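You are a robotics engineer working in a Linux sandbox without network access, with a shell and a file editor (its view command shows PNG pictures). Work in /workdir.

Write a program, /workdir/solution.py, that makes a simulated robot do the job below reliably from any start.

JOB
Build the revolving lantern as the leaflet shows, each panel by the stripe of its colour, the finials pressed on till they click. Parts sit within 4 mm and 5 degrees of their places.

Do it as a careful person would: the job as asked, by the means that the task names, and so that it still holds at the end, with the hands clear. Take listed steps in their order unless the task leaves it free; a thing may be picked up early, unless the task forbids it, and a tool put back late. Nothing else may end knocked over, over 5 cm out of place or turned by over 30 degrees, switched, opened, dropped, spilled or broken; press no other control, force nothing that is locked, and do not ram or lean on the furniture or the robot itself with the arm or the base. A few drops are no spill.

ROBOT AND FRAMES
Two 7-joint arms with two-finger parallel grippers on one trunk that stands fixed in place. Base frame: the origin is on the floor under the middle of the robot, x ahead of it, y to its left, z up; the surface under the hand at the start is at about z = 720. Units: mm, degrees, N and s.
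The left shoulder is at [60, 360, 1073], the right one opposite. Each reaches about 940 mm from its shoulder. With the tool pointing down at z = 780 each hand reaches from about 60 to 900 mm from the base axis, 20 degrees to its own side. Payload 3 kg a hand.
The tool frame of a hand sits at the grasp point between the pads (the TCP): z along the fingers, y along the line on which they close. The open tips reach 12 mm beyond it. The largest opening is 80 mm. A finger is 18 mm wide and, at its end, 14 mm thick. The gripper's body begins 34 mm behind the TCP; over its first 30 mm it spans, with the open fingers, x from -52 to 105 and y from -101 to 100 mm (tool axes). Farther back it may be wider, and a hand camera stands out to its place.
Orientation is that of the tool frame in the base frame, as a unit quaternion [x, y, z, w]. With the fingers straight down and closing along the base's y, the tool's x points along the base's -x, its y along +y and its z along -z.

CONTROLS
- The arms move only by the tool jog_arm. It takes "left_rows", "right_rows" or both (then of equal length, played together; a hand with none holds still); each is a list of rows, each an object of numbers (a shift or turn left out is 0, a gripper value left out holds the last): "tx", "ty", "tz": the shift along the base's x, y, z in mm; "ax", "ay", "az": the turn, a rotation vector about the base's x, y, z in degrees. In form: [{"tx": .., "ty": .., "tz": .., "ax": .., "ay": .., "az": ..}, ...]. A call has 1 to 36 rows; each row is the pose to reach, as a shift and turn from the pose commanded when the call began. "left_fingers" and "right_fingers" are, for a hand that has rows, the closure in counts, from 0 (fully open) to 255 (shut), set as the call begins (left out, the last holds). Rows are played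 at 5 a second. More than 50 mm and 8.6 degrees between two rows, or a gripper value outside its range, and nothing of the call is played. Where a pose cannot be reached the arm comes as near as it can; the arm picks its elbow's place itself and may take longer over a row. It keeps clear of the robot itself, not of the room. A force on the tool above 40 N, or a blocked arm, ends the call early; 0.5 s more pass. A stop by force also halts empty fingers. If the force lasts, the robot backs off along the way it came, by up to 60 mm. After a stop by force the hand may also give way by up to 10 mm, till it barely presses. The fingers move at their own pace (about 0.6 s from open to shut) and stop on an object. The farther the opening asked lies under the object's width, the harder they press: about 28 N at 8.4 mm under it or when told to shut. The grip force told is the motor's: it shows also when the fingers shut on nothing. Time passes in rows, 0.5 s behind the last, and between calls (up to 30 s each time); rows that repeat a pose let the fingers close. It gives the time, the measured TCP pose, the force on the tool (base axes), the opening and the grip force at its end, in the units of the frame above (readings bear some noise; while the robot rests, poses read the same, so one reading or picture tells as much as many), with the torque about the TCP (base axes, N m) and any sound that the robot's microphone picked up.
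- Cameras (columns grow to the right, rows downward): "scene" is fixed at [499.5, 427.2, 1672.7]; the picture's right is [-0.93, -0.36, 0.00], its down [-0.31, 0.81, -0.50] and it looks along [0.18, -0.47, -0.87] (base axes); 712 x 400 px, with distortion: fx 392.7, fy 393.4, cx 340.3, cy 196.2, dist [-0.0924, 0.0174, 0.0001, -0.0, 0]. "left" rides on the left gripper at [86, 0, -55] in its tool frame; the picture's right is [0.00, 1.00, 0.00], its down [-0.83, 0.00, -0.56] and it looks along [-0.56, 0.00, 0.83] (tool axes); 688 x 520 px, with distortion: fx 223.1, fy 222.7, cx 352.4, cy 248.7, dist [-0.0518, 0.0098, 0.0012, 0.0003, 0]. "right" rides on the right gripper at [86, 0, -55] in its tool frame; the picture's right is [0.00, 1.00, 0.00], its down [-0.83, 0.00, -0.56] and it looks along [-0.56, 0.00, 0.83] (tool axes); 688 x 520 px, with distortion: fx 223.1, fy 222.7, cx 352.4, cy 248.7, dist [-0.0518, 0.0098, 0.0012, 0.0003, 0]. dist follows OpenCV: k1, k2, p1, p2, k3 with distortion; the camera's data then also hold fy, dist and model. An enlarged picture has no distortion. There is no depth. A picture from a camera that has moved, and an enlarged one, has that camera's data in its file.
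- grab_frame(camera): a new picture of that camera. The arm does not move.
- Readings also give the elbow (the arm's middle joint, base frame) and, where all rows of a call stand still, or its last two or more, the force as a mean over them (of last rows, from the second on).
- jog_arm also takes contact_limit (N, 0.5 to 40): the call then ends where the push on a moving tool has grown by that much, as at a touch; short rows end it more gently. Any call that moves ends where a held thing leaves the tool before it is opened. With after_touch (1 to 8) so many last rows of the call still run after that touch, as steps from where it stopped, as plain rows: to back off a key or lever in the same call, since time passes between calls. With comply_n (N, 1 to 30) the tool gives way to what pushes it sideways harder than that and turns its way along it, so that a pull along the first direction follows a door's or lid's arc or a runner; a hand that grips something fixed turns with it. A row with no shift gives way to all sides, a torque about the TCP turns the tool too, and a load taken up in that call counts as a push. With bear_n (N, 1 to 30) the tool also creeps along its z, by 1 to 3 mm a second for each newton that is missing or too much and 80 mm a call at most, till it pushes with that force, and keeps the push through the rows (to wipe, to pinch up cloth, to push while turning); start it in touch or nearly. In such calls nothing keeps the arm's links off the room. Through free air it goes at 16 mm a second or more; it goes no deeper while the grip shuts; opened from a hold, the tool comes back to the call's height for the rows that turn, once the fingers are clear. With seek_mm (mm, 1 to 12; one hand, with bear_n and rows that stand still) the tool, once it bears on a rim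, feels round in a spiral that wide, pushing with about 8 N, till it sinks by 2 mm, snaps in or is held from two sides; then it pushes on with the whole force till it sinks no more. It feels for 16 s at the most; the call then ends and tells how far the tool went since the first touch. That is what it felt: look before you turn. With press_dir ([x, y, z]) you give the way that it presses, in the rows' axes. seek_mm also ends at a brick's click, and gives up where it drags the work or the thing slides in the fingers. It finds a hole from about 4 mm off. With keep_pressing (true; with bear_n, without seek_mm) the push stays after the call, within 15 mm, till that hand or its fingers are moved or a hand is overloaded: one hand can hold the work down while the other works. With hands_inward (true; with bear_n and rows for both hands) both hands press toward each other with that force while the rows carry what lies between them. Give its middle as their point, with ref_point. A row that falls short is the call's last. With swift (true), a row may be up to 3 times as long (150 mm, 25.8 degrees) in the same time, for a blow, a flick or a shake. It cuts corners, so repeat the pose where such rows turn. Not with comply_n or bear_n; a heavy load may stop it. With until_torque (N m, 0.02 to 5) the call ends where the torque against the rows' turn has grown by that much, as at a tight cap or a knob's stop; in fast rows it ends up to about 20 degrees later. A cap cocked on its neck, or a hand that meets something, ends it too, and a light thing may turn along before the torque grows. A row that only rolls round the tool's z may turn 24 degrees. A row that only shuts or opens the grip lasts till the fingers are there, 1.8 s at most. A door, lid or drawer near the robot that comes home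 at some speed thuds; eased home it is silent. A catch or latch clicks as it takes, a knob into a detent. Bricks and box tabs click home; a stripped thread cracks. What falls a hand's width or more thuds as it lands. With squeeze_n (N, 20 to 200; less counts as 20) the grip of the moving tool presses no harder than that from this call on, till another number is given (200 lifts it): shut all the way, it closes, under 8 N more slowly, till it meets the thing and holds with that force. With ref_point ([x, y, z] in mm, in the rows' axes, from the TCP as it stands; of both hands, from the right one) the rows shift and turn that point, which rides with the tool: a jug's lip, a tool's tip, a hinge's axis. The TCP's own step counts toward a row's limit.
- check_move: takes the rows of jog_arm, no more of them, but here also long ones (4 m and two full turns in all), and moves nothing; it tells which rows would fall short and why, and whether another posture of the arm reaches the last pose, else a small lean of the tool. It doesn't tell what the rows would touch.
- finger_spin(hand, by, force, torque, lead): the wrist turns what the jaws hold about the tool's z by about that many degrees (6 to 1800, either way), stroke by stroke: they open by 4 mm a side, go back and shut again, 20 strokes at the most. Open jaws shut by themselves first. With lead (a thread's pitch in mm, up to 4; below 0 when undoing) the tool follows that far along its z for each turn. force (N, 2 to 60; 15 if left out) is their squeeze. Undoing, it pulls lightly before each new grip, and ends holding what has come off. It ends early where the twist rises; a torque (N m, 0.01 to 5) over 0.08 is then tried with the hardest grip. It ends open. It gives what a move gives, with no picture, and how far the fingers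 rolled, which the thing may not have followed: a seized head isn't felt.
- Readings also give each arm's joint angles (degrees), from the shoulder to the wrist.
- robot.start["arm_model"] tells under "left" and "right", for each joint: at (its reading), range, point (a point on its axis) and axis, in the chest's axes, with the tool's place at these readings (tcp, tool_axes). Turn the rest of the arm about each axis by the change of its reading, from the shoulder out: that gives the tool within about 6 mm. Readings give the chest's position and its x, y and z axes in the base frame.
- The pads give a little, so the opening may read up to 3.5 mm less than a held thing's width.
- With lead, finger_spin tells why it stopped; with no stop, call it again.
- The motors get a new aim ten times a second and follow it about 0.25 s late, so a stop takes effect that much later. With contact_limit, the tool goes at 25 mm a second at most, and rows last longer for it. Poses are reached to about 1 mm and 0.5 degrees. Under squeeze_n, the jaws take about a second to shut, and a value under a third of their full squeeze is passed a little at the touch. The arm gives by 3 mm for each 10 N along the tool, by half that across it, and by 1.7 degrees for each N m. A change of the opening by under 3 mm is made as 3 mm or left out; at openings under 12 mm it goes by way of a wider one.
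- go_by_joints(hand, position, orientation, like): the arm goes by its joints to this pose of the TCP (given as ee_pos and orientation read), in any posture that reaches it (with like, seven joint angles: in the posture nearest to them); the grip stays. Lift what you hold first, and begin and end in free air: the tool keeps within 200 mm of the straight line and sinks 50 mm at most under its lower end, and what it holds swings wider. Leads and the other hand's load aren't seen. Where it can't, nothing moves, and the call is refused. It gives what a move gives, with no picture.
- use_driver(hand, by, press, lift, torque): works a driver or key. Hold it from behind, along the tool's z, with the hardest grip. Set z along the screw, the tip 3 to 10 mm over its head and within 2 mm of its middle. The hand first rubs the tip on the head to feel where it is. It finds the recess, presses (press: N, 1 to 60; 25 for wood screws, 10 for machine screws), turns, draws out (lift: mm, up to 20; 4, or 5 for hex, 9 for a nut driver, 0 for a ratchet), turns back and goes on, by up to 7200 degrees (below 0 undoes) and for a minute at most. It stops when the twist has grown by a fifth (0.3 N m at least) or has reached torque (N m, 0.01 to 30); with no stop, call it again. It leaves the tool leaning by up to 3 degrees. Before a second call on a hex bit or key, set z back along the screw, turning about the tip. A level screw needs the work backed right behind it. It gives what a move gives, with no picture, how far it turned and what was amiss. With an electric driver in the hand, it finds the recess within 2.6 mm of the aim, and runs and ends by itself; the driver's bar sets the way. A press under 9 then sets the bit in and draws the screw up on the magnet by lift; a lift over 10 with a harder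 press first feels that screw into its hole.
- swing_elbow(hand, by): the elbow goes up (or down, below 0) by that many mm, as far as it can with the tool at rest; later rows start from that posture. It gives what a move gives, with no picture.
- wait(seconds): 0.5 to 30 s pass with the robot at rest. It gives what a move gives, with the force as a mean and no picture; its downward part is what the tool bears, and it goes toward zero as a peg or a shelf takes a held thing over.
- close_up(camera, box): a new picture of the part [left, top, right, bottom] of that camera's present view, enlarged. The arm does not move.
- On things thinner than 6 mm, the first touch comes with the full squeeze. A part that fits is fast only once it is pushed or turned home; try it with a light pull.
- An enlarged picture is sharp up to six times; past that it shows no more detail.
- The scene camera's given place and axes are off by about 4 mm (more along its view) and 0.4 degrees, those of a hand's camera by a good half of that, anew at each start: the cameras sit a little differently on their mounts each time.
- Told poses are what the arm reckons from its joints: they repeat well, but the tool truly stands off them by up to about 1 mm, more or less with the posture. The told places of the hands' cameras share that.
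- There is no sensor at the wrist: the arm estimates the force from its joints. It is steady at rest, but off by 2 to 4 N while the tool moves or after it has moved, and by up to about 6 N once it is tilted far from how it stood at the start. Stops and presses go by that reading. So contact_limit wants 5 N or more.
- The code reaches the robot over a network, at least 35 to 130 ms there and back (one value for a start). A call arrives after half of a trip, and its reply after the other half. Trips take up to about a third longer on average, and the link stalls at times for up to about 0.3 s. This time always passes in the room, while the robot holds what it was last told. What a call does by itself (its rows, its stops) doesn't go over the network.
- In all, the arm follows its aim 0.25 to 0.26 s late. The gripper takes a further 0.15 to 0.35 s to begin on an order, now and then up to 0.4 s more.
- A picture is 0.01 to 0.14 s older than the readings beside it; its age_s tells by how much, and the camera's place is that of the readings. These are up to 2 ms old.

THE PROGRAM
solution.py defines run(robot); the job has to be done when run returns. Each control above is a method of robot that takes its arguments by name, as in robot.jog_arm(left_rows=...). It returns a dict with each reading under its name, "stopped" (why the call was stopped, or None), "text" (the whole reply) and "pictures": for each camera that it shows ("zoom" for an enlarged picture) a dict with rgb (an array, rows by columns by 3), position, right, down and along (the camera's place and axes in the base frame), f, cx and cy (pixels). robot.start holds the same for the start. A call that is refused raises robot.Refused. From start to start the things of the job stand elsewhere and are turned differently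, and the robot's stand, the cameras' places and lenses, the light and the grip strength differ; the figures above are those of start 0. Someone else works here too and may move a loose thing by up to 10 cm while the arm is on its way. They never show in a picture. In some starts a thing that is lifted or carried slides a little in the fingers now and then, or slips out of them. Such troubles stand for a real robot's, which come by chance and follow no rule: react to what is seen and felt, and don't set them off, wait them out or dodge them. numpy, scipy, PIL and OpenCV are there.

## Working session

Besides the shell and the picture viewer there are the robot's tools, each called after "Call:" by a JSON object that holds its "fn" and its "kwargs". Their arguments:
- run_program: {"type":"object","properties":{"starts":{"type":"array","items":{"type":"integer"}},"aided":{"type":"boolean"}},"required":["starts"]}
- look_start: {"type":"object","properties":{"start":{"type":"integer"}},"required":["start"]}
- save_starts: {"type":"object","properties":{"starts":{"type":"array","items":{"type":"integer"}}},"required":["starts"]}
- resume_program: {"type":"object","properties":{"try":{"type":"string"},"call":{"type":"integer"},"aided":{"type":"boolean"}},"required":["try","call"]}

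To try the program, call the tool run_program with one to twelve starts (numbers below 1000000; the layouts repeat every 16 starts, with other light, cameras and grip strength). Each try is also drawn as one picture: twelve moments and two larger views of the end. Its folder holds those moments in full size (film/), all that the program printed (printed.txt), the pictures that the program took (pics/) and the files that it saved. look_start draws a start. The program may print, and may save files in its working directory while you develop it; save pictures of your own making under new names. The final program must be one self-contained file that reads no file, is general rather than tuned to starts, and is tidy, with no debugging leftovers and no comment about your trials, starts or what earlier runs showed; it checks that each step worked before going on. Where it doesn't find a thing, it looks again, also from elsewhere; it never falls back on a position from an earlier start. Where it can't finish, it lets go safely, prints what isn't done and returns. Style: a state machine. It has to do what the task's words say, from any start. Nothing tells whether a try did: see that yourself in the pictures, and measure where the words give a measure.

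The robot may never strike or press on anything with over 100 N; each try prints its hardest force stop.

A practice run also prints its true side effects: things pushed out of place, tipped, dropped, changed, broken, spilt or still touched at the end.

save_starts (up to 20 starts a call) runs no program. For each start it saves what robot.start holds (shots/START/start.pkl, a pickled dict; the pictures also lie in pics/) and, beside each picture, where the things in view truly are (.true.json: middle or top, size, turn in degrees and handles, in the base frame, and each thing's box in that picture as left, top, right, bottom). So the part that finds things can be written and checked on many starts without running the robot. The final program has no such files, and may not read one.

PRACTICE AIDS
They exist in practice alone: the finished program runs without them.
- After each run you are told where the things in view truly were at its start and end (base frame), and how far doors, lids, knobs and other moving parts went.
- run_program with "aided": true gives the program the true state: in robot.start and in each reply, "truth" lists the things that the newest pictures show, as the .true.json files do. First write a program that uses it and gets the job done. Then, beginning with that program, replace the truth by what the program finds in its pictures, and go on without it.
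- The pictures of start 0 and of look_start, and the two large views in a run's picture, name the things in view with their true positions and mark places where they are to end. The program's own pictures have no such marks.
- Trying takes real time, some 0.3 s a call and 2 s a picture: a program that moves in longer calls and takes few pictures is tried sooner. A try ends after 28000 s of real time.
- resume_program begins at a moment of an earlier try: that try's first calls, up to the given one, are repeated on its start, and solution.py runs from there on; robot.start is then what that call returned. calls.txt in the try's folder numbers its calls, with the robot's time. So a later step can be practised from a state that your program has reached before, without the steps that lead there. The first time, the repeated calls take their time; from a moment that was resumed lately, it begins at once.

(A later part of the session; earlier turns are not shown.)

```bash
cd /workdir && cat src/d_vision.py
```

```text
# ----------------------------------------------------------------------------------------------
# Vision: things are sought by their colours, then measured by fitting their edges.
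# ----------------------------------------------------------------------------------------------
BOARD_COLOUR = np.array([200.0, 180.0, 140.0])
TRACE = np.arange(-24, 25)     # the samples across an edge
GRID_STEP = 2.5


def camera_pose(picture):
    axes = np.array([picture["right"], picture["down"], picture["along"]], float).T
    left, _, right = np.linalg.svd(axes)
    return pose(picture["position"], left @ right)


def ramp(values, low, high):
    return np.clip((values - low) / (high - low), 0, 1)


def colour_share(rgb, colour, board):
    """How far pixels have a colour, judged against the board's colour in the same camera."""
    logs = np.log((rgb + np.float32(4)) / (board + 4).astype(np.float32))
    light, red, yellow = logs[..., 0], logs[..., 0] - logs[..., 1], logs[..., 1] - logs[..., 2]
    if colour == DARK:
        return ramp(light, -0.5, -1.0)
    if colour == WHITE:
        return ramp(red + yellow, -0.07, -0.17) * ramp(light, -0.9, -0.5)
    if colour == RED:
        return ramp(red, 0.28, 0.48)
    if colour == YELLOW:
        return ramp(yellow, 0.45, 0.75) * ramp(red, 0.6, 0.4) * ramp(light, -1.7, -1.2)
    if colour == GOLD:
        return ramp(yellow, 0.35, 0.65)
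    if colour == WOOD:
        return ramp(yellow, 0.13, 0.25) * ramp(yellow + 0.5 * light, 0.65, 0.4) * ramp(red, 0.6, 0.4)
    if colour == PALE:
        return ramp(np.abs(red), 0.09, 0.05) * ramp(np.abs(yellow), 0.16, 0.1)
    return np.ones_like(light)


class View:
    """A picture, the camera's pose for it, and the parts of the robot that may hide things."""

    def __init__(self, picture, hand, blockers):
        self.hand, self.blockers = hand, blockers
        self.told = camera_pose(picture)
        self.pose = self.told @ hand.mount_error
        self.focus, self.centre = picture["f"], np.array([picture["cx"], picture["cy"]])
        self.rgb = cv2.GaussianBlur(np.asarray(picture["rgb"], np.uint8), (0, 0), 0.7)
        self.size = np.array(self.rgb.shape[1::-1])

    def project(self, points):
        """The pixels at which points show, and their depths."""
        local = (np.asarray(points) - self.pose[:3, 3]) @ self.pose[:3, :3]
        depth = np.maximum(local[..., 2], 1e-3)
        return self.centre + self.focus * local[..., :2] / depth[..., None], depth

    def shows(self, points, solids=(), border=4):
        pixels = self.project(points)[0]
        seen = ((pixels > border) & (pixels < self.size - border)).all(1)
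        eye = self.pose[:3, 3]
        seen[seen] = ~hidden(eye, points[seen], self.blockers, 0.8)
        seen[seen] = ~hidden(eye, points[seen], solids, -0.6)
        return seen

    def sample(self, pixels):
        pixels = np.clip(pixels, -1e4, 1e4).astype(np.float32)
        return cv2.remap(self.rgb, pixels, None, cv2.INTER_LINEAR,
                         borderMode=cv2.BORDER_REPLICATE).astype(np.float32)

    def open_pixels(self, solids):
        """A mask of the pixels that neither the robot nor these solids cover."""
        mask = np.ones(self.rgb.shape[:2], np.uint8)
        for solid in self.blockers + solids:
            pixels, depth = self.project(solid.outline(1.0))
            pixels = pixels[depth > 5]
            if len(pixels) > 2:
                cv2.fillConvexPoly(mask, cv2.convexHull(np.clip(pixels, -9e3, 9e3).astype(np.int32)), 0)
        return mask


class Trace:
    """What a view shows across the visible edgelets of a thing, out to a reach in mm."""

    def __init__(self, view, thing, solids, reach):
        self.view, self.thing = view, thing
        rows, eye = thing.kind.edges, view.pose[:3, 3]
        to_eye = apply(inverse(thing.pose), eye) - rows[:, :3]
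        rows = rows[((rows[:, 6:9] * to_eye).sum(1) > 0) != ((rows[:, 9:12] * to_eye).sum(1) > 0)]
        points = apply(thing.pose, rows[:, :3])
        seen = view.shows(points, solids)
        self.count, self.visible = int(seen.sum()), seen.mean() if len(seen) else 0.0
        if not self.count:
            return
        rows, self.points = rows[seen], points[seen]
        tangents, outward = rows[:, 3:6] @ thing.pose[:3, :3].T, rows[:, 12:15] @ thing.pose[:3, :3].T
        across = np.cross(tangents, self.points - eye)
        across *= np.where((across * outward).sum(1) < 0, -1, 1)[:, None]
        self.across = across / (np.linalg.norm(across, axis=1, keepdims=True) + 1e-9)
        pixels = view.project(self.points)[0]
        normals = self.across @ view.pose[:3, :2]
        normals /= np.linalg.norm(normals, axis=1, keepdims=True) + 1e-9
        moved = view.project(self.points + self.across)[0] - pixels
        self.grain = 1 / np.maximum((moved * normals).sum(1), 1e-3)       # mm to a pixel
        self.step = np.maximum(max(reach / 20, 0.13), 0.5 * self.grain)
        line = pixels[:, None] + normals[:, None] * np.outer(self.step / self.grain, TRACE)[..., None]
        along = normals[:, None, ::-1] * (1, -1)
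        rgb = sum(view.sample(line + shift * along) for shift in (-3, -1, 1, 3)) / 4
        shade = np.sqrt(rgb / 255)
        self.strength = np.linalg.norm(shade[:, 6:-2] - shade[:, 2:-6], axis=2)
        inside = np.ones_like(self.strength)
        for colour in set(rows[:, 15].astype(int)) - {ANY}:
            which = rows[:, 15] == colour
            inside[which] = colour_share(rgb[which, :-8], colour, view.hand.board_colour)
        self.evidence = self.strength ** 2 / (self.strength ** 2 + 0.035 ** 2) * (0.3 + 0.7 * inside)

    def match(self, reach):
        """For each edgelet, how far out the likeliest edge lies, and how clear it is."""
        before, middle, after = self.strength[:, :-2], self.strength[:, 1:-1], self.strength[:, 2:]
        places = np.outer(self.step, TRACE[5:-5])
        nearness = np.exp(-2 * (places / np.maximum(reach, 3 * self.grain)[:, None]) ** 2)
        peaks = self.evidence[:, 1:-1] * ((middle >= before) & (middle > after))
        best = np.arange(self.count), (peaks * np.sqrt(middle) * nearness).argmax(1)
        bend = np.minimum(before[best] - 2 * middle[best] + after[best], -1e-6)
        between_samples = np.clip(0.5 * (before[best] - after[best]) / bend, -0.5, 0.5)
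        return places[best] + between_samples * self.step, peaks[best]

    def agreement(self):
        """The share of the edgelets that lie on an edge in the picture."""
        offsets, clearness = self.match(1.0)
        return float(np.mean(clearness * np.exp(-0.5 * offsets ** 2 / (0.35 ** 2 + self.grain ** 2))))


class Freedom:
    """A shift and a turn that a fit may find, with the spread that is expected of each."""

    def __init__(self, spread):
        self.spread, self.value = np.maximum(np.array(spread, float), 1e-3), np.zeros(6)

    def motion(self):
        return pose(self.value[:3], turn(self.value[3:]))


class Fit:
    """Moves things and cameras, within the freedoms given, till their edges match the views."""

    def __init__(self, views, things, solids):
        self.views, self.things, self.solids, self.freedoms = views, things, solids, []
        for view in views:
            view.pose = view.told @ view.hand.mount_error
        self.starts = {item: item.pose for item in views + things}
        self.links = {item: [] for item in self.starts}

    def free(self, items, spread, frame=None):
        """Lets the items move as one in the axes of the frame, or each in its own."""
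        freedom = Freedom(spread)
        self.freedoms.append(freedom)
        for item in items:
            self.links[item].append((freedom, item.pose if frame is None else frame))
        return freedom

    def free_views(self, views, shift, spin):
        """Lets each place of a camera be off by itself."""
        while views:
            same = [view for view in views if distance(view.told, views[0].told) < 0.5]
            self.free(same, [shift] * 3 + [spin] * 3)
            views = [view for view in views if view not in same]

    def update(self):
        for item, links in self.links.items():
            item.pose = self.starts[item]
            for freedom, frame in links:
                item.pose = frame @ freedom.motion() @ inverse(frame) @ item.pose

    def values(self):
        return np.concatenate([freedom.value for freedom in self.freedoms])

    def adopt(self, values):
        for freedom, value in zip(self.freedoms, values.reshape(-1, 6).copy()):
            freedom.value = value
        self.update()

    def traces(self, reach, things=None, views=None):
        """The traces of the things; the first thing's edges are kept out of those of the others."""
        solids = self.solids + [solid for thing in self.things for solid in thing.solids()]
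        halo = [Solid(solid.frame, solid.half + 2.0, solid.is_round) for solid in self.things[0].solids()]
        traces = [Trace(view, thing, solids + halo * (thing is not self.things[0]), reach)
                  for view in views or self.views for thing in things or self.things]
        return [trace for trace in traces if trace.count > 3]

    def rates(self, trace, freedoms):
        """How far each edgelet moves outward for a unit of each of the freedoms' values."""
        rates = np.zeros((trace.count, len(freedoms), 6))
        for item, sign in ((trace.thing, 1), (trace.view, -1)):
            for freedom, frame in self.links[item]:
                if freedom in freedoms:
                    moments = np.radians(np.cross(trace.points - frame[:3, 3], trace.across))
                    rates[:, freedoms.index(freedom)] += sign * np.hstack(
                        [trace.across @ frame[:3, :3], moments @ frame[:3, :3]])
        return rates.reshape(trace.count, -1)

    def search(self, freedom, reach, things=None, views=None):
        """Tries many values of one freedom, ever nearer to the best, and keeps that one."""
        traces = self.traces(reach, things, views)
        if not traces:
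            return
        rates = np.vstack([self.rates(trace, [freedom]) / trace.step[:, None] for trace in traces])
        evidence = np.vstack([trace.evidence for trace in traces]).astype(np.float32)
        skip = 1 + len(rates) // 300
        rates, evidence = rates[::skip].astype(np.float32), np.pad(evidence[::skip], ((0, 0), (9, 9)))
        stiffness = rates.T @ rates / len(rates) / 9 ** 2 + np.diag(1 / freedom.spread ** 2)
        random, rows = np.random.default_rng(0), np.arange(len(rates))[:, None]
        shape, best = np.linalg.cholesky(np.linalg.inv(stiffness)).T, np.zeros((1, 6))
        for scale, blur, keep in ((1, 2.5, 24), (0.4, 1.8, 12), (0.2, 1.2, 6), (0.1, 0.8, 1)):
            trials = best[random.integers(len(best), size=500)]
            trials = np.vstack([best, trials + scale * random.normal(size=(500, 6)) @ shape])
            places = rates @ trials.T.astype(np.float32) + evidence.shape[1] / 2
            smooth = cv2.GaussianBlur(evidence, (15, 1), blur)
            scores = smooth[rows, np.clip(places, 0, smooth.shape[1] - 1).astype(int)].mean(0)
            scores -= 0.004 * (((trials + freedom.value) / freedom.spread) ** 2).sum(1)
            best = trials[np.argsort(-scores)[:keep]]
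        freedom.value = freedom.value + best[0]
        self.update()

    def refine(self, reaches=(2.5, 1.5, 1.0), things=None):
        """Draws the edgelets onto the nearest edges, by robust least squares."""
        spreads = np.concatenate([freedom.spread for freedom in self.freedoms])
        for reach in reaches:
            traces = self.traces(reach, things)
            if not traces:
                return
            rates = np.vstack([self.rates(trace, self.freedoms) for trace in traces])
            offsets, weights = np.hstack([trace.match(reach) for trace in traces])
            grain = np.concatenate([trace.grain for trace in traces])
            weights *= np.concatenate([np.full(trace.count, min(1, 50 / trace.count))
                                       for trace in traces]) / (0.15 ** 2 + (0.5 * grain) ** 2)
            values = self.values()
            change = np.zeros_like(values)
            for share in (1.0, 0.6, 0.4, 0.3):
                misses = (offsets - rates @ change) / np.maximum(share * reach, 1.2 * grain)
                weighted = rates.T * weights / (1 + misses ** 2) ** 2
                change = np.linalg.solve(weighted @ rates + np.diag(spreads ** -2),
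                                         weighted @ offsets - values / spreads ** 2)
            self.adopt(values + change)

    def start_over(self, freedom, thing, spread):
        """Seeks a clearly better fit of a thing with a wider spread, and gives the quality."""
        random, freedom.spread = np.random.default_rng(0), np.array(spread, float)
        quality, values, gain = self.quality(thing), self.values(), 0.1
        for count in range(30):
            freedom.value = freedom.value * (count % 2) + random.normal(size=6) * spread / (1 + count % 2)
            self.update()
            for reach in (14.0, 6.0):
                self.search(freedom, reach, [thing])
            self.refine()
            if self.quality(thing) > quality + gain:
                quality, values, gain = self.quality(thing), self.values(), 0.0
            self.adopt(values)
        return quality

    def quality(self, thing, views=None):
        """How well the thing's edges agree with the views: from 0 to 1."""
        traces = self.traces(1.0, [thing], views)
        seen = sum(trace.visible for trace in traces)
        return sum(trace.visible * trace.agreement() for trace in traces) / (seen + 0.05)


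class ColourMap:
    """How far the views agree that a colour shows at the points of level grids over a region."""

    def __init__(self, views, covered, low, high):
        self.views, self.low = views, np.array(low, float)
        self.shape = tuple(np.ceil((np.array(high) - low) / GRID_STEP).astype(int))
        self.masks = [view.open_pixels(covered) for view in views]
        self.levels = {}

    def warped(self, view, image, height):
        """An image of the view as it lies on the grid at a height."""
        grid = np.c_[(0, GRID_STEP, 0), (GRID_STEP, 0, 0), np.r_[self.low, height] - view.pose[:3, 3]]
        local = view.pose[:3, :3].T @ grid
        matrix = np.vstack([view.focus * local[:2] + np.outer(view.centre, local[2]), local[2]])
        flat = cv2.warpPerspective(image, matrix, self.shape[::-1],
                                   flags=cv2.INTER_LINEAR | cv2.WARP_INVERSE_MAP)
        depth = local[2, 2] + np.add.outer(local[2, 1] * np.arange(self.shape[0]),
                                           local[2, 0] * np.arange(self.shape[1]))
        return flat * (depth > 20)[..., None]

    def prepare(self, wanted):
        """Works out the grids for pairs of a colour and a height."""
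        sums = {key: 0.0 for key in wanted if key not in self.levels}
        for colour in {colour for colour, _ in sums}:
            for view, mask in zip(self.views, self.masks):
                share = colour_share(view.rgb, colour, view.hand.board_colour)
                image = cv2.blur(np.dstack([share * mask, mask]).astype(np.float32), (3, 3))
                for key in sums:
                    if key[0] == colour:
                        sums[key] = sums[key] + self.warped(view, image, key[1])
        self.levels.update({key: total[..., 0] / (total[..., 1] + 0.3) for key, total in sums.items()})

    def shown(self, rows, frame):
        """The mean share of some spots' colours, with the frame's origin at each grid point."""
        points = apply(frame, rows[:, :3])
        keys = [(int(colour), 4 * round(z / 4)) for colour, z in zip(rows[:, 3], points[:, 2])]
        self.prepare(keys)
        total = np.zeros(self.shape, np.float32)
        for key, offset in zip(keys, (points[:, :2] / GRID_STEP).round().astype(int)):
            here, there = (tuple(slice(max(0, sign * by), max(0, size + min(0, sign * by)))
                                 for by, size in zip(offset, self.shape)) for sign in (-1, 1))
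            total[here] += self.levels[key][there]
        return total / len(rows)

    def candidates(self, kind, rests, heights, count):
        """The likeliest poses of a kind in one of its rests, best first, with their scores."""
        frames = []
        for rest, height in itertools.product(rests, heights):
            period = 360 / kind.turns if tilt_of(rest) < 1 else 360
            stride = np.clip(400 / kind.radius, 3, 45)
            frames += [flat_pose(0, 0, height, yaw) @ rest for yaw in np.arange(0, period, stride)]
        self.prepare([(int(row[3]), 4 * round(apply(frame, row[:3])[2] / 4)) for frame in frames
                      for row in np.vstack([kind.inner, kind.outer])])
        best, which = np.zeros(self.shape, np.float32), np.zeros(self.shape, int)
        for i, frame in enumerate(frames):
            score = self.shown(kind.inner, frame) - 0.8 * self.shown(kind.outer, frame)
            which[score > best] = i
            best = np.maximum(best, score)
        found = []
        while len(found) < count and best.max() > 0.15:
            cell = np.unravel_index(best.argmax(), self.shape)
            place = np.r_[self.low + GRID_STEP * np.array(cell), 0]
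            found.append((shifted(frames[which[cell]], place), float(best[cell])))
            cv2.circle(best, (int(cell[1]), int(cell[0])), round(14 / GRID_STEP), 0, -1)
        return found
```

```bash
cd /workdir && cat src/g_plan.py && cat src/f_scene.py
```

```text
# ----------------------------------------------------------------------------------------------
# Planning: the places in the lantern, and the hand and grip that bring a thing to a place.
# ----------------------------------------------------------------------------------------------
PICK_RISE = 40.0           # from a grip up to where the hand comes from and goes to
PALM_ROOM, FINGER_ROOM, ARM_ROOM = 3.0, 0.8, 6.0
DRAGS = (0, 15, 30, 44, 58)
PROP_TILT = 12.0           # of a panel that leans on another
NUDGE_GRIPS = tip_grips(0, 1.5, (0, 15, 30))
NUDGE_RUN_UP = 24.0        # from between the finger tips to the thing that they are to push


class Seat:
    """A place in the lantern.

    A part goes into it from straight above, for the last stretch (depth) led by the base or by
    the parts in the seats that are its guides. It is first measured higher up by hover."""

    def __init__(self, step, kind, local, depth, guides=(), hover=12.0):
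        self.step, self.kind, self.local = step, kind, local
        self.depth, self.guides, self.hover = depth, guides, hover
        self.thing = None

    def entry(self, base):
        """The pose in which a part begins to go in, as the guides truly stand."""
        frame = shifted(base @ self.local, self.depth * UP)
        if not self.guides:
            return frame
        meant = np.array([apply(base @ seat.local, seat.kind.top) for seat in self.guides])
        found = np.array([apply(seat.thing.pose, seat.kind.top) for seat in self.guides])
        arms, moves = meant - meant.mean(0), found - meant
        yaw = math.degrees(np.cross(arms, moves)[:, 2].sum() / ((arms ** 2).sum() + 1))
        return shifted(frame, moves.mean(0) * (1, 1, 0)) @ flat_pose(0, 0, 0, yaw)


def lantern_seats():
    """All the seats, in the order of the leaflet's steps and the far ones first."""
    shoulder = BASE_HEIGHT + BAR_LENGTH
    lights = [Seat(2, TEA_LIGHT, pose((0, side * WELL_OFFSET, BASE_HEIGHT - WELL_DEPTH)), WELL_DEPTH)
              for side in (1, -1)]
    spindle = Seat(3, SPINDLE, pose(UP * (BASE_HEIGHT - SPINDLE_DEPTH)), SPINDLE_DEPTH)
    carousel = Seat(4, CAROUSEL, pose(UP * (BASE_HEIGHT + CAROUSEL_LIFT)),
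                    SPINDLE.top[2] - SPINDLE_DEPTH - CAROUSEL_LIFT, [spindle])
    posts = [Seat(5, POST, pose((x * POST_OFFSET, y * POST_OFFSET, BASE_HEIGHT - TENON_LENGTH)),
                  TENON_LENGTH) for x in (1, -1) for y in (1, -1)]
    panels = []
    for kind, x, y in ((RED_PANEL, 1, 0), (YELLOW_PANEL, 0, 1), (YELLOW_PANEL, 0, -1), (RED_PANEL, -1, 0)):
        local = flat_pose(x * POST_OFFSET, y * POST_OFFSET, BASE_HEIGHT, 90 * x)
        guides = [post for post in posts if post.local[:2, 3] @ (x, y) > 0]
        panels.append(Seat(6, kind, local, BAR_LENGTH, guides, PEG_LENGTH + 10))
    crown = Seat(7, CROWN, pose(UP * shoulder), PEG_LENGTH, posts)
    finials = [Seat(8, FINIAL, pose((*post.local[:2, 3], shoulder + CROWN_THICKNESS)),
                    PEG_LENGTH - CROWN_THICKNESS, [post]) for post in posts]
    return lights + [spindle, carousel] + posts + panels + [crown] + finials


def rising(tool):
    """The way up that keeps the pads in their planes."""
    return unit(UP - tool[2, 1] * tool[:3, 1])


class Places:
    """Poses that a thing may be taken from or put to, what each costs, and the rise from it."""

    def __init__(self, frames, costs=0.0, rises=PICK_RISE):
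        self.frames = np.array(frames).reshape(-1, 4, 4)
        self.costs, self.rises = (np.broadcast_to(values, len(self.frames)) for values in (costs, rises))


class Stance:
    """A way for a hand to stand at a thing: the thing's pose, the tool's, and the opening."""

    def __init__(self, places, index, tool, opening, cost):
        self.index, self.frame, self.rise = index, places.frames[index], places.rises[index]
        self.tool, self.opening, self.cost = tool, opening, cost
        self.above = shifted(tool, self.rise * rising(tool))
        self.posture = None            # at the pose above


class Plan:
    def __init__(self, hand, thing, grip, pick, place):
        self.hand, self.thing, self.grip, self.pick, self.place = hand, thing, grip, pick, place
        self.cost = grip.penalty + pick.cost + place.cost
        self.support = None            # what the thing is to lean on
        self.is_nudge = False          # whether the thing is pushed and not lifted


class Planner(Scene):
    """The scene, and the means to choose how to move the things in it."""

    def __init__(self, robot):
        super().__init__(robot)
        self.failures = []             # tool poses that have led to trouble

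    def stance(self, hand, grip, places, solids, limit, barred):
        """The cheapest stance under a limit with room for the hand, or None.

        The places with the barred indices are left out, and those without room are added to them."""
        tools = places.frames @ grip.tool
        raised = tools + places.rises[:, None, None] * (pose(UP) - np.eye(4))
        slack = np.minimum(hand.arm.slack(tools), hand.arm.slack(raised))
        easy = tool_rotation(heading(tools[0, :3, 3] - hand.arm.shoulder), 15)
        costs = places.costs + angles_from(easy, tools) / 70 + (np.maximum(0, 40 - slack) / 16) ** 2
        for failure in self.failures:
            near = np.linalg.norm(tools[:, :3, 3] - failure[:3, 3], axis=1) < 15
            costs += 3.0 * (near & (angles_from(failure[:3, :3], tools) < 25))
        costs[(slack < 0) | (tools[:, 2, 2] > -0.15)] = np.inf
        costs[barred] = np.inf
        left = np.flatnonzero(costs < limit)
        corners = (PALM_CORNERS @ tools[left, :3, :3].transpose(0, 2, 1) + tools[left, None, :3, 3]).reshape(-1, 3)
        gaps = np.minimum(self.board.solids()[0].gap(corners), corners[:, 2] - TABLE_TOP)
        costs[left[gaps.reshape(-1, len(PALM_CORNERS)).min(1) < PALM_ROOM]] = np.inf
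        best = None
        for i in np.argsort(costs):
            if costs[i] >= limit:
                break
            way = [shifted(tools[i], rise * rising(tools[i]))
                   for rise in np.linspace(0, places.rises[i], 2 + int(places.rises[i] // 30))]
            room = least_gap(apply(way[0], PALM_SKIN), solids)
            if room >= PALM_ROOM:
                room = min(room, *(least_gap(apply(tool, PALM_SKIN), solids) for tool in way[1:]))
            if room < PALM_ROOM:
                barred.append(i)
                continue
            for spare in (16, 11, 7):
                fingers = np.vstack([finger_skin(grip.width + spare), finger_skin(grip.width)])
                gap = least_gap(np.vstack([apply(tool, fingers) for tool in way]), solids)
                cost = costs[i] + max(0, 10 - room) / 2 + max(0, 3 - gap) + (16 - spare) / 8
                if gap >= FINGER_ROOM and cost < limit:
                    best = Stance(places, i, tools[i], grip.width + spare, cost)
                    limit = cost
                if gap > 3:
                    break
        return best

    def posed(self, hand, stance, solids, barred):
        """Finds the arm a posture for a stance, or else bars it; tells whether there is one."""
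        postures = hand.arm.postures(stance.above, hand.joints)
        for posture in sorted(postures, key=lambda joints: np.abs(joints - hand.joints).sum()):
            path = hand.arm.follow(posture, [stance.tool])
            if path is not None:
                middles, radii = hand.arm.balls(path[[0, -1]])
                if min(least_gap(balls, solids, radii) for balls in middles) > ARM_ROOM:
                    stance.posture = posture
                    return True
        barred.append(stance.index)
        return False

    def plan(self, thing, places, limit=np.inf, without=()):
        """The cheapest plan under a limit to take a thing and bring it to one of the places."""
        solids, best = self.solids(thing, *without), None
        starts = Places(thing.pose @ thing.kind.symmetries, rises=max(PICK_RISE, thing.sunk + 12))
        for grip, hand in itertools.product(thing.kind.grips, self.hands):
            no_picks, no_places = [], []
            while len(no_places) < 300:
                left = limit - grip.penalty
                pick = self.stance(hand, grip, starts, solids, left, no_picks)
                place = pick and self.stance(hand, grip, places, solids, left - pick.cost, no_places)
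                if not place:
                    break
                if self.posed(hand, pick, solids, no_picks) and self.posed(hand, place, solids, no_places):
                    best = Plan(hand, thing, grip, pick, place)
                    limit = best.cost - 0.3
                    break
        return best

    def replan(self, plan, places):
        """The plan for a thing that is in the hand already, as it sits there, or None."""
        hand, solids, barred = plan.hand, self.solids(plan.thing), []
        grip = Grip(inverse(hand.hold), plan.grip.width, 0.0)
        while place := self.stance(hand, grip, places, solids, np.inf, barred):
            if self.posed(hand, place, solids, barred):
                return Plan(hand, plan.thing, grip, plan.pick, place)
        return None

    def seat_places(self, seat, base):
        """Where a part may be let go in its seat; a panel may slide the last of the way by itself."""
        shorts = np.array((0.0, 10.0, 20.0) if seat.kind in PANELS else (0.0,))
        frames = [shifted(base @ seat.local, short * UP) @ seat.kind.symmetries for short in shorts]
        shorts = shorts.repeat(seat.kind.turns)
        return Places(frames, shorts / 4, seat.depth + seat.hover - shorts)

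    def free_spots(self, thing, keep_off, upright=True):
        """Places on the board for a thing, with room around it and clear of some solids.

        A lying thing may be let go with a tilt that it rights itself from. If it isn't to be
        upright, it lies with its top towards the robot."""
        xs, ys = np.meshgrid(np.arange(-140, 141, 10), np.arange(-400, 401, 10))
        points = apply(self.board.pose, np.c_[xs.ravel(), ys.ravel(), np.full(xs.size, BOARD_THICKNESS)])
        radius = thing.kind.skin[:, 0].max()
        others = [solid for other in self.things if other not in (thing, self.board) for solid in other.solids()]
        room, away = (np.min([solid.gap(points + 12 * UP) for solid in solids], 0) - radius
                      for solids in (others, keep_off))
        reach = np.max([np.linalg.norm((points - hand.arm.shoulder)[:, :2], axis=1) for hand in self.hands], 0)
        costs = (np.maximum(0, 45 - room) / 12 + np.maximum(0, 85 - away) / 12
                 + np.maximum(0, reach - 740) / 60)
        costs[(room < 18) | (away < 45)] = np.inf
        if upright:
            leans = (0, 8, 14, 19) if tilt_of(thing.pose) > 60 else (0,)
            ways = [(flat_pose(0, 0, 1.0 + radius * math.sin(math.radians(tilt)), yaw)
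                     @ pose(rotation=turn((0, tilt, 0))), (tilt / 8) ** 2)
                    for yaw in range(0, 360, 15) for tilt in leans]
        else:
            ways = [(flat_pose(0, 0, 1.0, yaw) @ thing.kind.rests[1] @ roll, abs(yaw - 180) / 30)
                    for yaw in range(90, 271, 30) for roll in thing.kind.symmetries[::thing.kind.turns // 4]]
        frames, prices = [], []
        for _ in range(12):
            i = costs.argmin()
            for frame, price in ways if np.isfinite(costs[i]) else ():
                skin = apply(frame, thing.kind.skin[::4]) + points[i]
                if upright or min(least_gap(skin, others), least_gap(skin, keep_off) - 25) > 10:
                    frames.append(shifted(frame, points[i]))
                    prices.append(costs[i] + price)
            costs[np.linalg.norm(points - points[i], axis=1) < 35] = np.inf
        return Places(frames, prices) if frames else None

    def nudges(self, thing, keep_off):
        """Straight ways along which a thing can be pushed to more room, the best first."""
        others = [solid for other in self.things if other not in (thing, self.board) for solid in other.solids()]
        tall = keep_off + [solid for solid in others if solid.outline(0)[:, 2].max() > BOARD_TOP + 45]
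        skin, bounds = thing.skin() + 2 * UP, others + self.board.solids()
        over = np.r_[thing.middle()[:2], BOARD_TOP + 45]
        on_board = inverse(self.board.pose)
        limits = np.maximum(np.abs(apply(on_board, over)[:2]), (145, 480))
        tightest, rated = min(least_gap(skin, bounds), 3.0) - 1.0, []

        def room(way):
            headroom = min(solid.gap(over[None] + way)[0] for solid in tall)
            return min(headroom, 120) + 2 * min(least_gap(skin + way, others), 25) - np.linalg.norm(way) / 8

        for direction in circle(24):
            ways = list(itertools.takewhile(
                lambda way: least_gap(skin + way, bounds) > tightest
                and (np.abs(apply(on_board, over + way)[:2]) <= limits).all(),
                np.outer(np.arange(5, 160, 5), direction)))
            for choice in (ways[5:12], ways[12:]):
                rated += [max(((room(way), way) for way in choice), key=lambda pair: pair[0])] if choice else []
        return [way for value, way in sorted(rated, key=lambda pair: -pair[0]) if value > room(0 * UP) + 10]

    def nudge_plan(self, thing, way):
        """The cheapest plan to push a thing along a way with the fingers shut, or None."""
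        ahead, skin, middle = unit(way), thing.skin(), thing.middle()
        struck = skin[np.abs((skin - middle) @ np.cross(UP, ahead)) < 18]
        start = middle + ahead * (((struck - middle) @ ahead).min() - NUDGE_RUN_UP)
        way, low, high = way + ahead * NUDGE_RUN_UP / 2, struck[:, 2].min(), struck[:, 2].max()
        floors = [z for z in BOARD_TOP + np.array((-BOARD_THICKNESS, 0, 9, 20, BASE_HEIGHT)) if low - 13 < z < high - 5]
        if not floors:
            return None
        starts = Places([flat_pose(*start[:2], z, yaw) for z in floors for yaw in range(0, 360, 15)],
                        np.repeat(np.abs(floors - low) / 3, 24))
        near = [solid for solid in self.solids(thing)
                if solid.gap(start[None] + way / 2)[0] < 220 + np.linalg.norm(way) / 2]
        swept = thing.solids() + [solid.moved(pose(-share * way)) for solid in near
                                  for share in np.linspace(0, 1, 2 + int(np.linalg.norm(way) // 18))]
        best, limit = None, np.inf
        for grip, hand in itertools.product(NUDGE_GRIPS, self.hands):
            barred = []
            while pick := self.stance(hand, grip, starts, swept, limit - grip.penalty, barred):
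                end = Stance(Places(shifted(thing.pose, way)), 0, shifted(pick.tool, way), pick.opening, 0.0)
                if (self.posed(hand, pick, swept, barred)
                        and hand.arm.follow(pick.posture, [pick.tool, end.tool, end.above]) is not None):
                    best = Plan(hand, thing, Grip(inverse(thing.pose) @ pick.tool, 0.0, grip.penalty), pick, end)
< truncated lines 262-353 >
...rame[:3, :3]), RESTING, 0.0
        if kind is POST and upright:
            for yaw in (22.5, 45, 67.5):
                yield frame @ flat_pose(0, 0, 0, yaw), RESTING, 0.06
        if kind is FINIAL or (kind in (TEA_LIGHT, CAROUSEL) and fallen):
            floor = round(Thing(kind, frame).skin()[:, 2].min())
            for rest in kind.rests:
                for yaw in range(0, 360, 45 if tilt_of(rest) > 1 else 360):
                    yield flat_pose(*middle[:2], floor, yaw) @ rest, (3, 3, 0.7, 2, 2, 20), 0.0
        if kind in (TEA_LIGHT, CAROUSEL) and self.board:
            local = apply(inverse(self.board.pose), middle)
            beyond = np.abs(local[:2]) - self.board.kind.solids[0].half[:2]
            for axis in np.flatnonzero(np.abs(beyond) < kind.radius):
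                outward = self.board.pose[:3, axis] * np.sign(local[axis])
                for tilt in (15, 30, 45):
                    rotation = turn(tilt * np.cross(UP, outward))
                    centre = np.r_[middle[:2], BOARD_TOP - 5 + kind.middle[2]]
                    yield pose(centre - rotation @ kind.middle, rotation), TIPPED, 0.04

    def identify(self, kind, frame, views, fallen=False):
        """The best fit of a kind near a rough pose: the thing and the fit's quality."""
        views = self.best_views(Thing(kind, frame), views)
        best = Thing(kind, frame), 0.0
        for start, spread, handicap in self.guesses(kind, frame, fallen) if len(views) > fallen else ():
            thing = Thing(kind, start)
            reach = 8.0 + kind.radius / 20
            quality = self.measure(thing, views, spread, (reach, reach / 2)) - handicap
            if quality > best[1]:
                best = thing, quality
        best[0].views = views
        return self.polish(*best) if fallen and best[1] > GOOD_FIT / 2 else best

    def oddness(self, thing):
        """A handicap for a pose that cuts into things, floats, lies off the table or is hardly seen."""
        firm = [solid for other in self.things if other.kind.edges is not None for solid in other.solids()]
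        beyond = np.abs(apply(inverse(self.board.pose), thing.middle())[:2]) - TABLE_SPAN
        faults = [-least_gap(thing.skin(), [TABLE] + firm) - 2, least_gap(thing.skin(), self.solids()) - 4, *beyond]
        return 0.03 * np.maximum(faults, 0).sum() + (len(self.best_views(thing, thing.views)) < 2)

    def polish(self, thing, quality):
        """Starts a fit anew from poses all around the best so far that isn't odd."""
        kind, random = thing.kind, np.random.default_rng(0)
        quality, idle = quality - self.oddness(thing), 0
        while idle < POLISH_TRIES * (1 if quality > GOOD_FIT / 2 else 0.2):
            spin = turn(random.normal(size=3) * (5, 5, 25 if kind is POST else 5) * max(1, 40 / kind.radius))
            over = turn((180 * (kind in (POST, SPINDLE) and idle % 3 == 2), 0, 0))
            shift = random.normal(size=3) * np.ptp(kind.skin, axis=0).clip(50) / 10
            other = Thing(kind, thing.pose @ pose(kind.middle + shift, spin @ over) @ pose(-kind.middle))
            other.views = thing.views
            value = self.measure(other, thing.views, TIPPED, (12.0, 6.0))
            value -= self.oddness(other) if value > quality else 0.0
            idle = 0 if value > quality + 0.01 else idle + 1
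            if value > quality:
                thing.pose, quality = other.pose, value
        return thing, quality

    def sightings(self, kind, count, views, area, heights, fallen=False):
        """Things of a kind that may be in an area of the views and aren't known, with their qualities."""
        low = [BOARD, RACK, BATTENS, BASE] + [CROWN] * (RED not in kind.inner[:, 3])
        covered = [solid for thing in self.things if thing.kind not in low for solid in thing.solids()]
        covered += [stripe.moved(base.pose) for base in self.every(BASE) for stripe in STRIPES]
        rests = kind.rests if fallen or kind is FINIAL else kind.rests[:1]
        for frame, _ in ColourMap(views, covered, *area).candidates(kind, rests, heights, count):
            if not self.is_known(Thing(kind, frame)):
                thing, quality = self.identify(kind, frame, views, fallen)
                self.note("find", thing, score=_, quality=quality)  #dev
                if not self.is_known(thing):
                    yield thing, quality

    def is_known(self, thing):
        """Whether a thing takes much the same room as a known one of its kind."""
        for other in self.every(thing.kind):
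            gaps = np.min([solid.gap(thing.skin()) for solid in other.solids()], 0)
            if np.mean(gaps < 2) > 0.25 or np.linalg.norm(other.middle() - thing.middle()) < 14:
                return True
        return False

    def find(self, kind, count, views, area, heights):
        """Seeks things of a kind in an area of the views, notes them and gives them."""
        found = []
        for thing, quality in self.sightings(kind, 2 * count + 3, views, area, heights):
            if quality > GOOD_FIT:
                found.append(thing)
                self.things.append(thing)
                if len(found) == count:
                    break
        return found

    def note(self, *what, **values):  #dev
        pass  #dev

    def calibrate(self, views):
        """Finds how each camera sits on its mount from views of the base, taken all round."""
        views = [view for view in views if view.shows(self.base.skin()[::9]).mean() > 0.8]
        fit = Fit(views, [self.base], self.solids(self.base))
        fit.free([self.base], (8, 8, 0.5, 0.02, 0.02, 3))
        mounts = {hand: fit.free([view for view in views if view.hand is hand], (1.5, 1.5, 3, 0.25, 0.25, 0.25))
                  for hand in self.hands}
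        for view in views:
            leeway = fit.free([view], (7, 7, 3, 0.1, 0.1, 1.5), pose(self.base.middle()))
            for reach in (18.0, 6.0):
                fit.search(leeway, reach, views=[view])
            leeway.spread /= 1000
        fit.refine((3.5, 5.0, 3.5))
        fit.free_views(views, 0.35, 0.03)
        fit.refine()
        for hand, mount in mounts.items():
            hand.mount_error = hand.mount_error @ mount.motion()
        quality = fit.quality(self.base)
        for view in views:
            view.pose = view.told @ view.hand.mount_error
        return quality

    def balance(self, views):
        """Takes the board's colour in each camera from the ground around the base."""
        ring = np.vstack([apply(self.base.pose, circle(60) * radius) for radius in (120, 135, 150)])
        for hand in self.hands:
            samples = [view.sample(view.project(ring)[0][None])[0, view.shows(ring, self.solids())]
                       for view in views if view.hand is hand]
            samples = np.vstack(samples + [BOARD_COLOUR])
            bright = samples[samples[:, 1] >= np.percentile(samples[:, 1], 35)]
            whole = bright[bright.max(1) < 250] if (bright.max(1) < 250).sum() > 20 else bright
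            hand.board_colour = np.median(whole / whole[:, 1:2], 0) * np.median(bright[:, 1])

    def find_base(self):
        """Finds the base in a wide view, from where the hands are or from above the table."""
        table = np.array([(x, y, BOARD_TOP) for x in (500, 950) for y in (-350, 350)])
        places = [(hand, None) for hand in self.hands]
        places += [(hand, pose((500, hand.arm.side * y, 1100), tool_rotation(0, 10)))
                   for y in (120, 300) for hand in self.hands[::-1]]
        for hand, place in places:
            if place is not None:
                self.travel(hand, place)
            found = self.find(BASE, 1, [self.picture(hand, table)], WORK_AREA, [BOARD_TOP])
            if found:
                found[0].pose = BASE.twin(found[0].pose, np.eye(4))
                return found[0]
        raise Trouble("the base is nowhere to be seen")

    def region(self, xs, ys, z):
        """The corners of a rectangle that lies as given from the base."""
        return self.base.pose[:3, 3] + [(x, y, z) for x in xs for y in ys]

    def tour(self, stops):
        """Views of some regions from each stop, which is a hand and what it is to face."""
        views = []
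        for hand, regions, *wishes in stops:
            if self.face(hand, regions[0], *wishes, hidden_by=[]):
                views += [self.picture(hand, region, 20) for region in regions]
        return views

    def find_kit(self, views):
        """Seeks the parts that are still missing, and tells whether none is missing now."""
        middle = self.base.pose[:2, 3]
        area = middle + (-300, -560), middle + (220, 520)
        for kind, count in KIT.items():
            missing = count - len(self.every(kind))
            heights = {CROWN: [BOARD_TOP + 8], TEA_LIGHT: [BOARD_TOP, TABLE_TOP],
                       CAROUSEL: [BOARD_TOP, TABLE_TOP]}.get(kind, [BOARD_TOP])
            for thing in self.find(kind, missing, views, area, heights) if missing else ():
                if kind in STANDS:
                    yaw = yaw_of((thing if kind in PANELS else self.board).pose)
                    self.things.append(Thing(STANDS[kind], flat_pose(*thing.pose[:2, 3], BOARD_TOP, yaw)))
        return all(len(self.every(kind)) == count for kind, count in KIT.items())

    def take_stock(self):
        """Looks over the table, calibrates the cameras and finds all the parts."""
        self.things, self.unexplored = [], [box((450, 1200), (-700, 700), (TABLE_TOP, 1000))]
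        self.base = self.find_base()
        middle = self.base.pose[:3, 3]
        self.board = Thing(BOARD, pose(middle + (-41, 0, -BOARD_THICKNESS)))
        self.things = [self.base, self.board]
        leaflet = Thing(LEAFLET, pose(middle + (135, 20, -BOARD_THICKNESS)))
        self.unexplored = [KIT_ROOM.moved(pose(middle))] + leaflet.solids()
        base, centre = self.region((-80, 80), (-80, 80), 28), self.region((-230, 110), (-170, 170), 8)
        right, left = self.region((-240, 130), (-490, -90), 8), self.region((-230, 110), (90, 430), 50)
        far = self.region((-40, 150), (-490, -90), 8)
        views = self.tour([
            (self.right, [right, base], 200, 55, 400, 0), (self.right, [base, centre], 180, 55, 290, 0),
            (self.right, [base, centre], -90, 55, 290, 90), (self.right, [far, right, base], 0, 80, 380, 180),
            (self.left, [left, base], 170, 50, 380, 0), (self.left, [base, centre], 135, 55, 290, 0),
            (self.left, [base, centre], 90, 55, 290, -90), (self.left, [left, base], 0, 80, 400, 180)])
        if self.calibrate(views) < GOOD_FIT:
            raise Trouble("the views of the base don't agree")
        self.balance(views)
        self.board.pose = pose(self.base.pose[:3, 3] + (-41, 0, -BOARD_THICKNESS))
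        self.measure(self.board, views, (30, 30, 0.02, 0.02, 0.02, 2), (40, 15, 6))
        wide = [view for view in views if view.focus < 500]
        behind = middle[:2] + (60, -350), middle[:2] + (420, 350)
        if not self.find(LEAFLET, 1, wide, behind, [TABLE_TOP]):
            self.things.append(leaflet)
        del self.unexplored[1:]
        for y in (-290, -440, -150, 0, 200, None):
            if self.find_kit(views):
                self.unexplored = []
                return
            if y is None:
                raise Trouble("not all the parts are to be seen")
            hand = self.right if middle[1] + y < 0 else self.left
            near, far = (self.region(xs, (y - 110, y + 110), 8) for xs in ((-240, 0), (-40, 170)))
            views += self.tour([(hand, [far, near], 0, 75, 270, 180),
                                (hand, [near, far], 90 * hand.arm.side, 55, 280)])

    def confirm(self, thing, hand):
        """Measures a thing anew in a picture from a hand near it; tells whether it is still there."""
        view, believed = self.picture(hand, thing.skin(), 22), thing.pose
        views = [view] + self.best_views(thing, thing.views, 3)
        fit = Fit(views, [thing], self.solids(thing))
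        fit.free([thing], (1.5, 1.5, 0.7, 1.5, 1.5, 2), pose(thing.middle()))
        fit.free_views(views[1:], 1.0, 0.1)
        whole = fit.free(views[1:] + [thing], (1.2, 1.2, 0.5, 0.02, 0.02, 0.02), pose(thing.middle()))
        fit.search(whole, 4.0, views=[view])
        fit.refine()
        quality = fit.quality(thing, [view])
        self.note("confirm", thing, views=[view], quality=quality, moved=thing.middle() - apply(believed, thing.kind.middle))  #dev
        if quality < GOOD_FIT:
            thing.pose = believed
        return quality >= (EDGE_ON_FIT if thing.kind in PANELS else GOOD_FIT)

    def spot(self, thing, views, span):
        """The best fit for a missing thing within a span of where it was, lying or standing."""
        centre = thing.middle()[:2]
        heights = [BOARD_TOP, TABLE_TOP] + [apply(other.pose, other.kind.top)[2] for other in self.things
                                            if other.kind in (BASE, CROWN)]
        best = self.identify(thing.kind, thing.pose, views, True)
        self.note("find", best[0], quality=best[1])  #dev
        others = self.sightings(thing.kind, 6, views, (centre - span, centre + span), heights, True)
        while best[1] < SURE_FIT and (other := next(others, None)):
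            best = max(best, other, key=lambda sighting: sighting[1])
        return best

    def seek(self, thing):
        """Finds a thing again that may not be where it was believed to be, looking ever wider."""
        centre, views = np.r_[thing.middle()[:2], BOARD_TOP], []
        hands = sorted(self.hands, key=lambda hand: np.linalg.norm(hand.arm.shoulder - centre))
        self.things.remove(thing)
        height = min(BASE_HEIGHT + thing.kind.top[2], thing.skin()[:, 2].max() - BOARD_TOP)
        self.unexplored = [cylinder(100 + thing.kind.radius, (0, max(height, thing.kind.top[2]))).moved(pose(centre))]
        try:
            for span, hand in ((130, hands[0]), (260, hands[0]), (260, hands[1]), (450, hands[0])):
                region = centre + [(x * span, y * span, 0) for x, y in CORNERS]
                core = centre + (region - centre) * 90 / span
                fresh = self.tour([(hand, [core, region], azimuth + span / 4, elevation, 190 + span / 2)
                                   for azimuth, elevation in ((150, 60), (40, 75), (-90, 65))])
                views += fresh
                for chosen in (views, fresh) if views != fresh else (views,):
                    found, quality = self.spot(thing, chosen, span)
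                    if quality > GOOD_FIT + 0.05:
                        self.note("found", found, views=found.views, q=quality)  #dev
                        thing.pose, thing.views, thing.in_doubt = found.pose, found.views, False
                        return
        finally:
            self.things.append(thing)
            self.unexplored = []
        raise Lost(f"a {thing.kind.name} is lost")
```

```bash
cd /workdir && ls; ls runs 2>/dev/null | tail -30; cat dev/sum.py; cat dev/calls.py; cat dev/g1.py; cat dev/g2.py; cat dev/hooks.py
```

```text
a.png
a.txt
b.png
dev
fin.pkl
ls_truth.py
m0.jpg
m0.png
m1.png
pics
runs
shots
solution.py
src
start0
state.pkl
021_start107
021_start108
021_start109
021_start110
021_start111
022_start44
022_start45
022_start46
022_start47
022_start48
022_start49
022_start50
022_start51
022_start52
022_start53
022_start54
022_start55
024_start51
025_start56
025_start57
025_start58
025_start59
025_start60
025_start61
025_start62
025_start63
025_start65
025_start67
025_start70
025_start71
# python dev/sum.py 017 [-v] : short report of the runs with that number
import glob,sys,re,os
for d in sorted(glob.glob(f'/workdir/runs/{sys.argv[1]}*')):
    if not os.path.exists(d+'/log.txt'):continue
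    L=open(d+'/log.txt').read().splitlines();print('==',os.path.basename(d),L[-1][:90]);task='';ins=[];q=[]
    for l in L:
        w=l.split()
        if len(w)<2:continue
        show=False
        if w[1]=='task':task=re.sub(r' z \[.*','',l);show='tilt 12' in task or w[2]=='base' or float(re.search(r' c([\d.]+)',l)[1])>14
        elif w[1]=='inspect':ins.append((float(w[3]),float(w[5])));show=ins[-1][0]>3.5 or ins[-1][1]>4.5
        elif w[1]=='gauge':q.append(float(w[3]));own=[float(x) for x in re.search(r'own \[(.*?)\]',l)[1].split()];show=float(w[3])<.45 or float(w[5])<.5 or max(map(abs,own))>4.5
        elif w[1]=='confirm':m=[float(x) for x in re.search(r'moved \[(.*?)\]',l)[1].split()];show=float(w[3])<.45 or max(map(abs,m))>3
        elif w[1]=='enter':show=float(w[3])<2.5
        elif w[1]=='lower':m=[float(x) for x in re.search(r'left \[(.*?)\]',l)[1].split()];show=m[2]>2.5
        elif w[1]=='aside':show=float(re.search(r' q ([\d.]+)',l)[1])<.5
        elif w[1]=='press':show='False' in l
        elif w[1] in('PRINT','push','unblock','found'):show=True
        elif w[1]=='jog_arm':show='heard=snap' not in l and ('heard=None' not in l or 'as much as' not in l and 'changed by' not in l)
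        elif w[1]=='elbow':show=float(w[5])>25
        if show:
            if task and w[1]!='task':print(' ',re.sub(r'\s+',' ',task))
            print('  ' if w[1]=='task' else '    ',re.sub(r'\s+',' ',task if w[1]=='task' else l)[:170]);task=' ' if w[1]!='task' or show else task
            if task==' ':task=type('S',(str,),{'__bool__':lambda s:False})('') if 0 else ''
    if ins:print('   tasks',sum(' task ' in l for l in L),'snaps',sum('heard=snap' in l for l in L),'max off %.1f turned %.1f'%(max(i[0] for i in ins),max(i[1] for i in ins)),'min q %.2f'%min(q))
# python dev/calls.py RUN A B : the calls from A to B
exec(open('/workdir/dev/replay.py').read())
r=[x for x in records(sys.argv[1])[1:] if not isinstance(x[2],str)]
for i in range(int(sys.argv[2]),min(len(r),int(sys.argv[3]))+1):
    nm,k,rep=r[i-1]
    if nm in('close_up','check_move'):continue
    h='left' if 'left_rows' in k or k.get('hand')=='left' else 'right';rows=k.get(h+'_rows',[{}])
    print(i,nm[:3],h,len(rows),np.array(list(rows[-1].values())),{a[-7:]:b for a,b in k.items() if 'rows' not in a} or '',np.array(rep[h+'_ee_pos']),'F',np.array(rep[h+'_ft_force']),'w',rep[h+'_gripper_width'],(rep['stopped'] or '')[:60].replace('stopped in ',''),rep.get('heard') or '')
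    if len(sys.argv)>4:print('     ',rep['text'][:int(sys.argv[4])].replace('\n',' | '))
# python dev/g1.py RUN FROM TO : saves the inputs of each gauge to /tmp/gauge/ and prints where the posts' tops were believed to be
exec(open('/workdir/dev/replay.py').read())
run,a,b=sys.argv[1],int(sys.argv[2]),int(sys.argv[3]);os.makedirs('/tmp/gauge',exist_ok=True);last={}
def snap(J):return [t.pose.copy() for t in J.things]
def note(J,what,thing=None,views=(),things=None,**k):
    G=J.sight.__globals__
    if what=='state' and 'orig' not in last:
        last['orig']=orig=G['Builder'].gauge
        def gauge(self,thing,seat,lookers,holder=None):
            last['pre']=snap(self);last['seat']=self.seats.index(seat);last['holder']=holder and (holder.name,holder.pose)
            last['views']=[];pic=self.picture
            def picture(*x,**y):
                v=pic(*x,**y);d={p:q for p,q in vars(v).items()};d['hand']=v.hand.name;d['blockers']=[(s.frame,s.half,s.is_round) for s in v.blockers];last['views'].append(pickle.dumps(d));return v
            self.picture=picture
            try:return orig(self,thing,seat,lookers,holder)
            finally:del self.picture
        G['Builder'].gauge=gauge
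    if what=='gauge' and J.robot.n>=a:
        inv=G['inverse'](J.base.pose);tops=[(G['apply'](inv@s.thing.pose,s.kind.top)-G['apply'](s.local,s.kind.top)) for s in J.seats if s.kind is G['POST'] and s.thing]
        print(J.robot.n,thing.kind.name,len(views),'q%.2f'%k['q'],*tops,flush=True)
        pickle.dump(dict(start=J.robot.start,kinds=[t.kind.name for t in J.things],pre=last['pre'],post=snap(J),thing=J.things.index(thing),seat=last['seat'],holder=last['holder'],views=last['views'],
          seats=[J.things.index(s.thing) if s.thing else None for s in J.seats],hands=[(h.mount_error,h.board_colour) for h in J.hands]),open('/tmp/gauge/%s_%03d.pkl'%(run,J.robot.n),'wb'))
replay(run,b,note)
# python dev/g2.py FILES : runs the present gauge on saved inputs
exec(open('/workdir/dev/off.py').read())
def load(p):
    D=pickle.load(open(p,'rb'));J=Job(Fake(D['start']));K={k.name:k for k in list(globals().values()) if isinstance(k,Kind)}
    J.things=[Thing(K[n],q) for n,q in zip(D['kinds'],D['pre'])];J.base,J.board=J.every(BASE)[0],J.every(BOARD)[0];V=[]
    for h,(m,c) in zip(J.hands,D['hands']):h.mount_error,h.board_colour=m,c
    for s,i in zip(J.seats,D['seats']):s.thing=None if i is None else J.things[i]
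    for d in map(pickle.loads,D['views']):
        v=View.__new__(View);vars(v).update(d);v.hand=getattr(J,d['hand']);v.blockers=[Solid(*s) for s in d['blockers']];V.append(v)
    holder=D['holder'] and getattr(J,D['holder'][0])
    if holder:holder.pose=D['holder'][1]
    it=iter(V);J.picture=lambda *a:next(it);J.note=lambda *a,**k:None
    return J,J.things[D['thing']],J.seats[D['seat']],V,holder,D
def report(J,t,seat):
    inv=inverse(J.base.pose);e=seat.kind.twin(seat.entry(J.base.pose),t.pose)
    return [apply(inv@s.thing.pose,s.kind.top)[:2]-apply(s.local,s.kind.top)[:2] for s in seat.guides]+['rel',t.pose[:3,3]-e[:3,3],'yaw %.1f'%wrapped(yaw_of(t.pose)-yaw_of(e))]
if __name__=='__main__':
  for p in sys.argv[1:]:
    J,t,seat,V,holder,D=load(p)
    q=J.gauge(t,seat,[v.hand for v in V],holder);new=report(J,t,seat)
    for th,x in zip(J.things,D['post']):th.pose=x
    print(p[-14:-4],t.kind.name[:6],'q%.2f'%q,*new,'| old',*report(J,t,seat))


import pickle as _pk, time as _tm, os as _os
np.set_printoptions(suppress=True, precision=1, linewidth=250)
def _overlay(view,things,solids):
    im=view.rgb.copy()
    for t in things:
        if t.kind.edges is None:continue
        tr=Trace(view,t,solids,1.0)
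        if not tr.count:continue
        off,cl=tr.match(1.0);g=cl*np.exp(-.5*off**2/(.35**2+tr.grain**2))
        for p,q in zip(view.project(tr.points)[0],g): cv2.circle(im,(int(p[0]*16),int(p[1]*16)),24,(0,255,0) if q>.4 else (0,80,255),-1,cv2.LINE_AA,4)
    return im
class _Logged:
    def __init__(s,r): s.r=r;s.start=r.start;s.Refused=r.Refused;s.n=0;s.f=open('replies.pkl','wb');_pk.dump(r.start,s.f);s.t=0
    def __getattr__(s,name):
        def f(**k):
            try: reply=getattr(s.r,name)(**k)
            except s.r.Refused as e:
                _pk.dump((name,k,str(e)),s.f);raise
            s.n+=1;s.t=reply.get('time_s',s.t)
            slim=dict(reply);slim['pictures']={c:{a:b for a,b in p.items() if a!='rgb'} for c,p in reply.get('pictures',{}).items()}
            _pk.dump((name,k,slim),s.f);s.f.flush()
            if reply.get('stopped') or reply.get('heard'): _LOG.write('   #%d %s stopped=%.70s heard=%s\n'%(s.n,name,reply.get('stopped'),reply.get('heard')))
            return reply
        return f
_LOG=None
def _note(self,what,thing=None,views=(),things=None,plan=None,reply=None,**k):
    n=getattr(self.robot,'n',0);B=self.origin[:3,3] if self.origin is not None else 0
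    if what=='state':
        if k['name'] in('recover','unblock','finish','push_back'):_LOG.write('#%d %s\n'%(n,k['name']))
        return
    out=['#%d'%n,what]
    if thing is not None and what in('task','find','found','aside','around'): out+=[thing.kind.name,thing.middle()-B,'tilt %.0f'%tilt_of(thing.pose)]
    if plan: out+=[plan.hand.name,'c%.1f'%plan.cost,'to',plan.place.frame[:3,3]-B,'tilt %.0f'%tilt_of(plan.place.frame),'z',plan.pick.tool[:3,2]*10,plan.place.tool[:3,2]*10,'t=%.0f real=%.0f cpu=%.0f'%(self.robot.t,_tm.time()-_T0,_tm.process_time())]
    for a,b in k.items(): out+=[a,'%.2f'%b if isinstance(b,float) else b]
    if reply is not None: out+=['F',np.array(reply[self.task.hand.name+'_ft_force'])]
    _LOG.write(' '.join(map(str,out))+'\n');_LOG.flush()
    if views:
        _os.makedirs('ov',exist_ok=True)
        cv2.imwrite('ov/%03d_%s.jpg'%(n,what),np.hstack([cv2.resize(_overlay(v,things or [thing],self.solids()+thing.solids()),(800,600),interpolation=cv2.INTER_AREA) for v in views])[...,::-1])
Scene.note=_note
def run(robot):
    global _LOG,_T0
    _LOG=open('log.txt','w');_T0=_tm.time();_p=print
    globals()['print']=lambda *a:(_p(*a),_LOG.write('#%d PRINT %s\n'%(job.robot.n,' '.join(map(str,a)))),_LOG.flush())
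    job=Job(_Logged(robot));job.run();_LOG.write('end t=%.0f real=%.0f cpu=%.0f\n'%(job.robot.t,_tm.time()-_T0,_tm.process_time()));_LOG.close()
```

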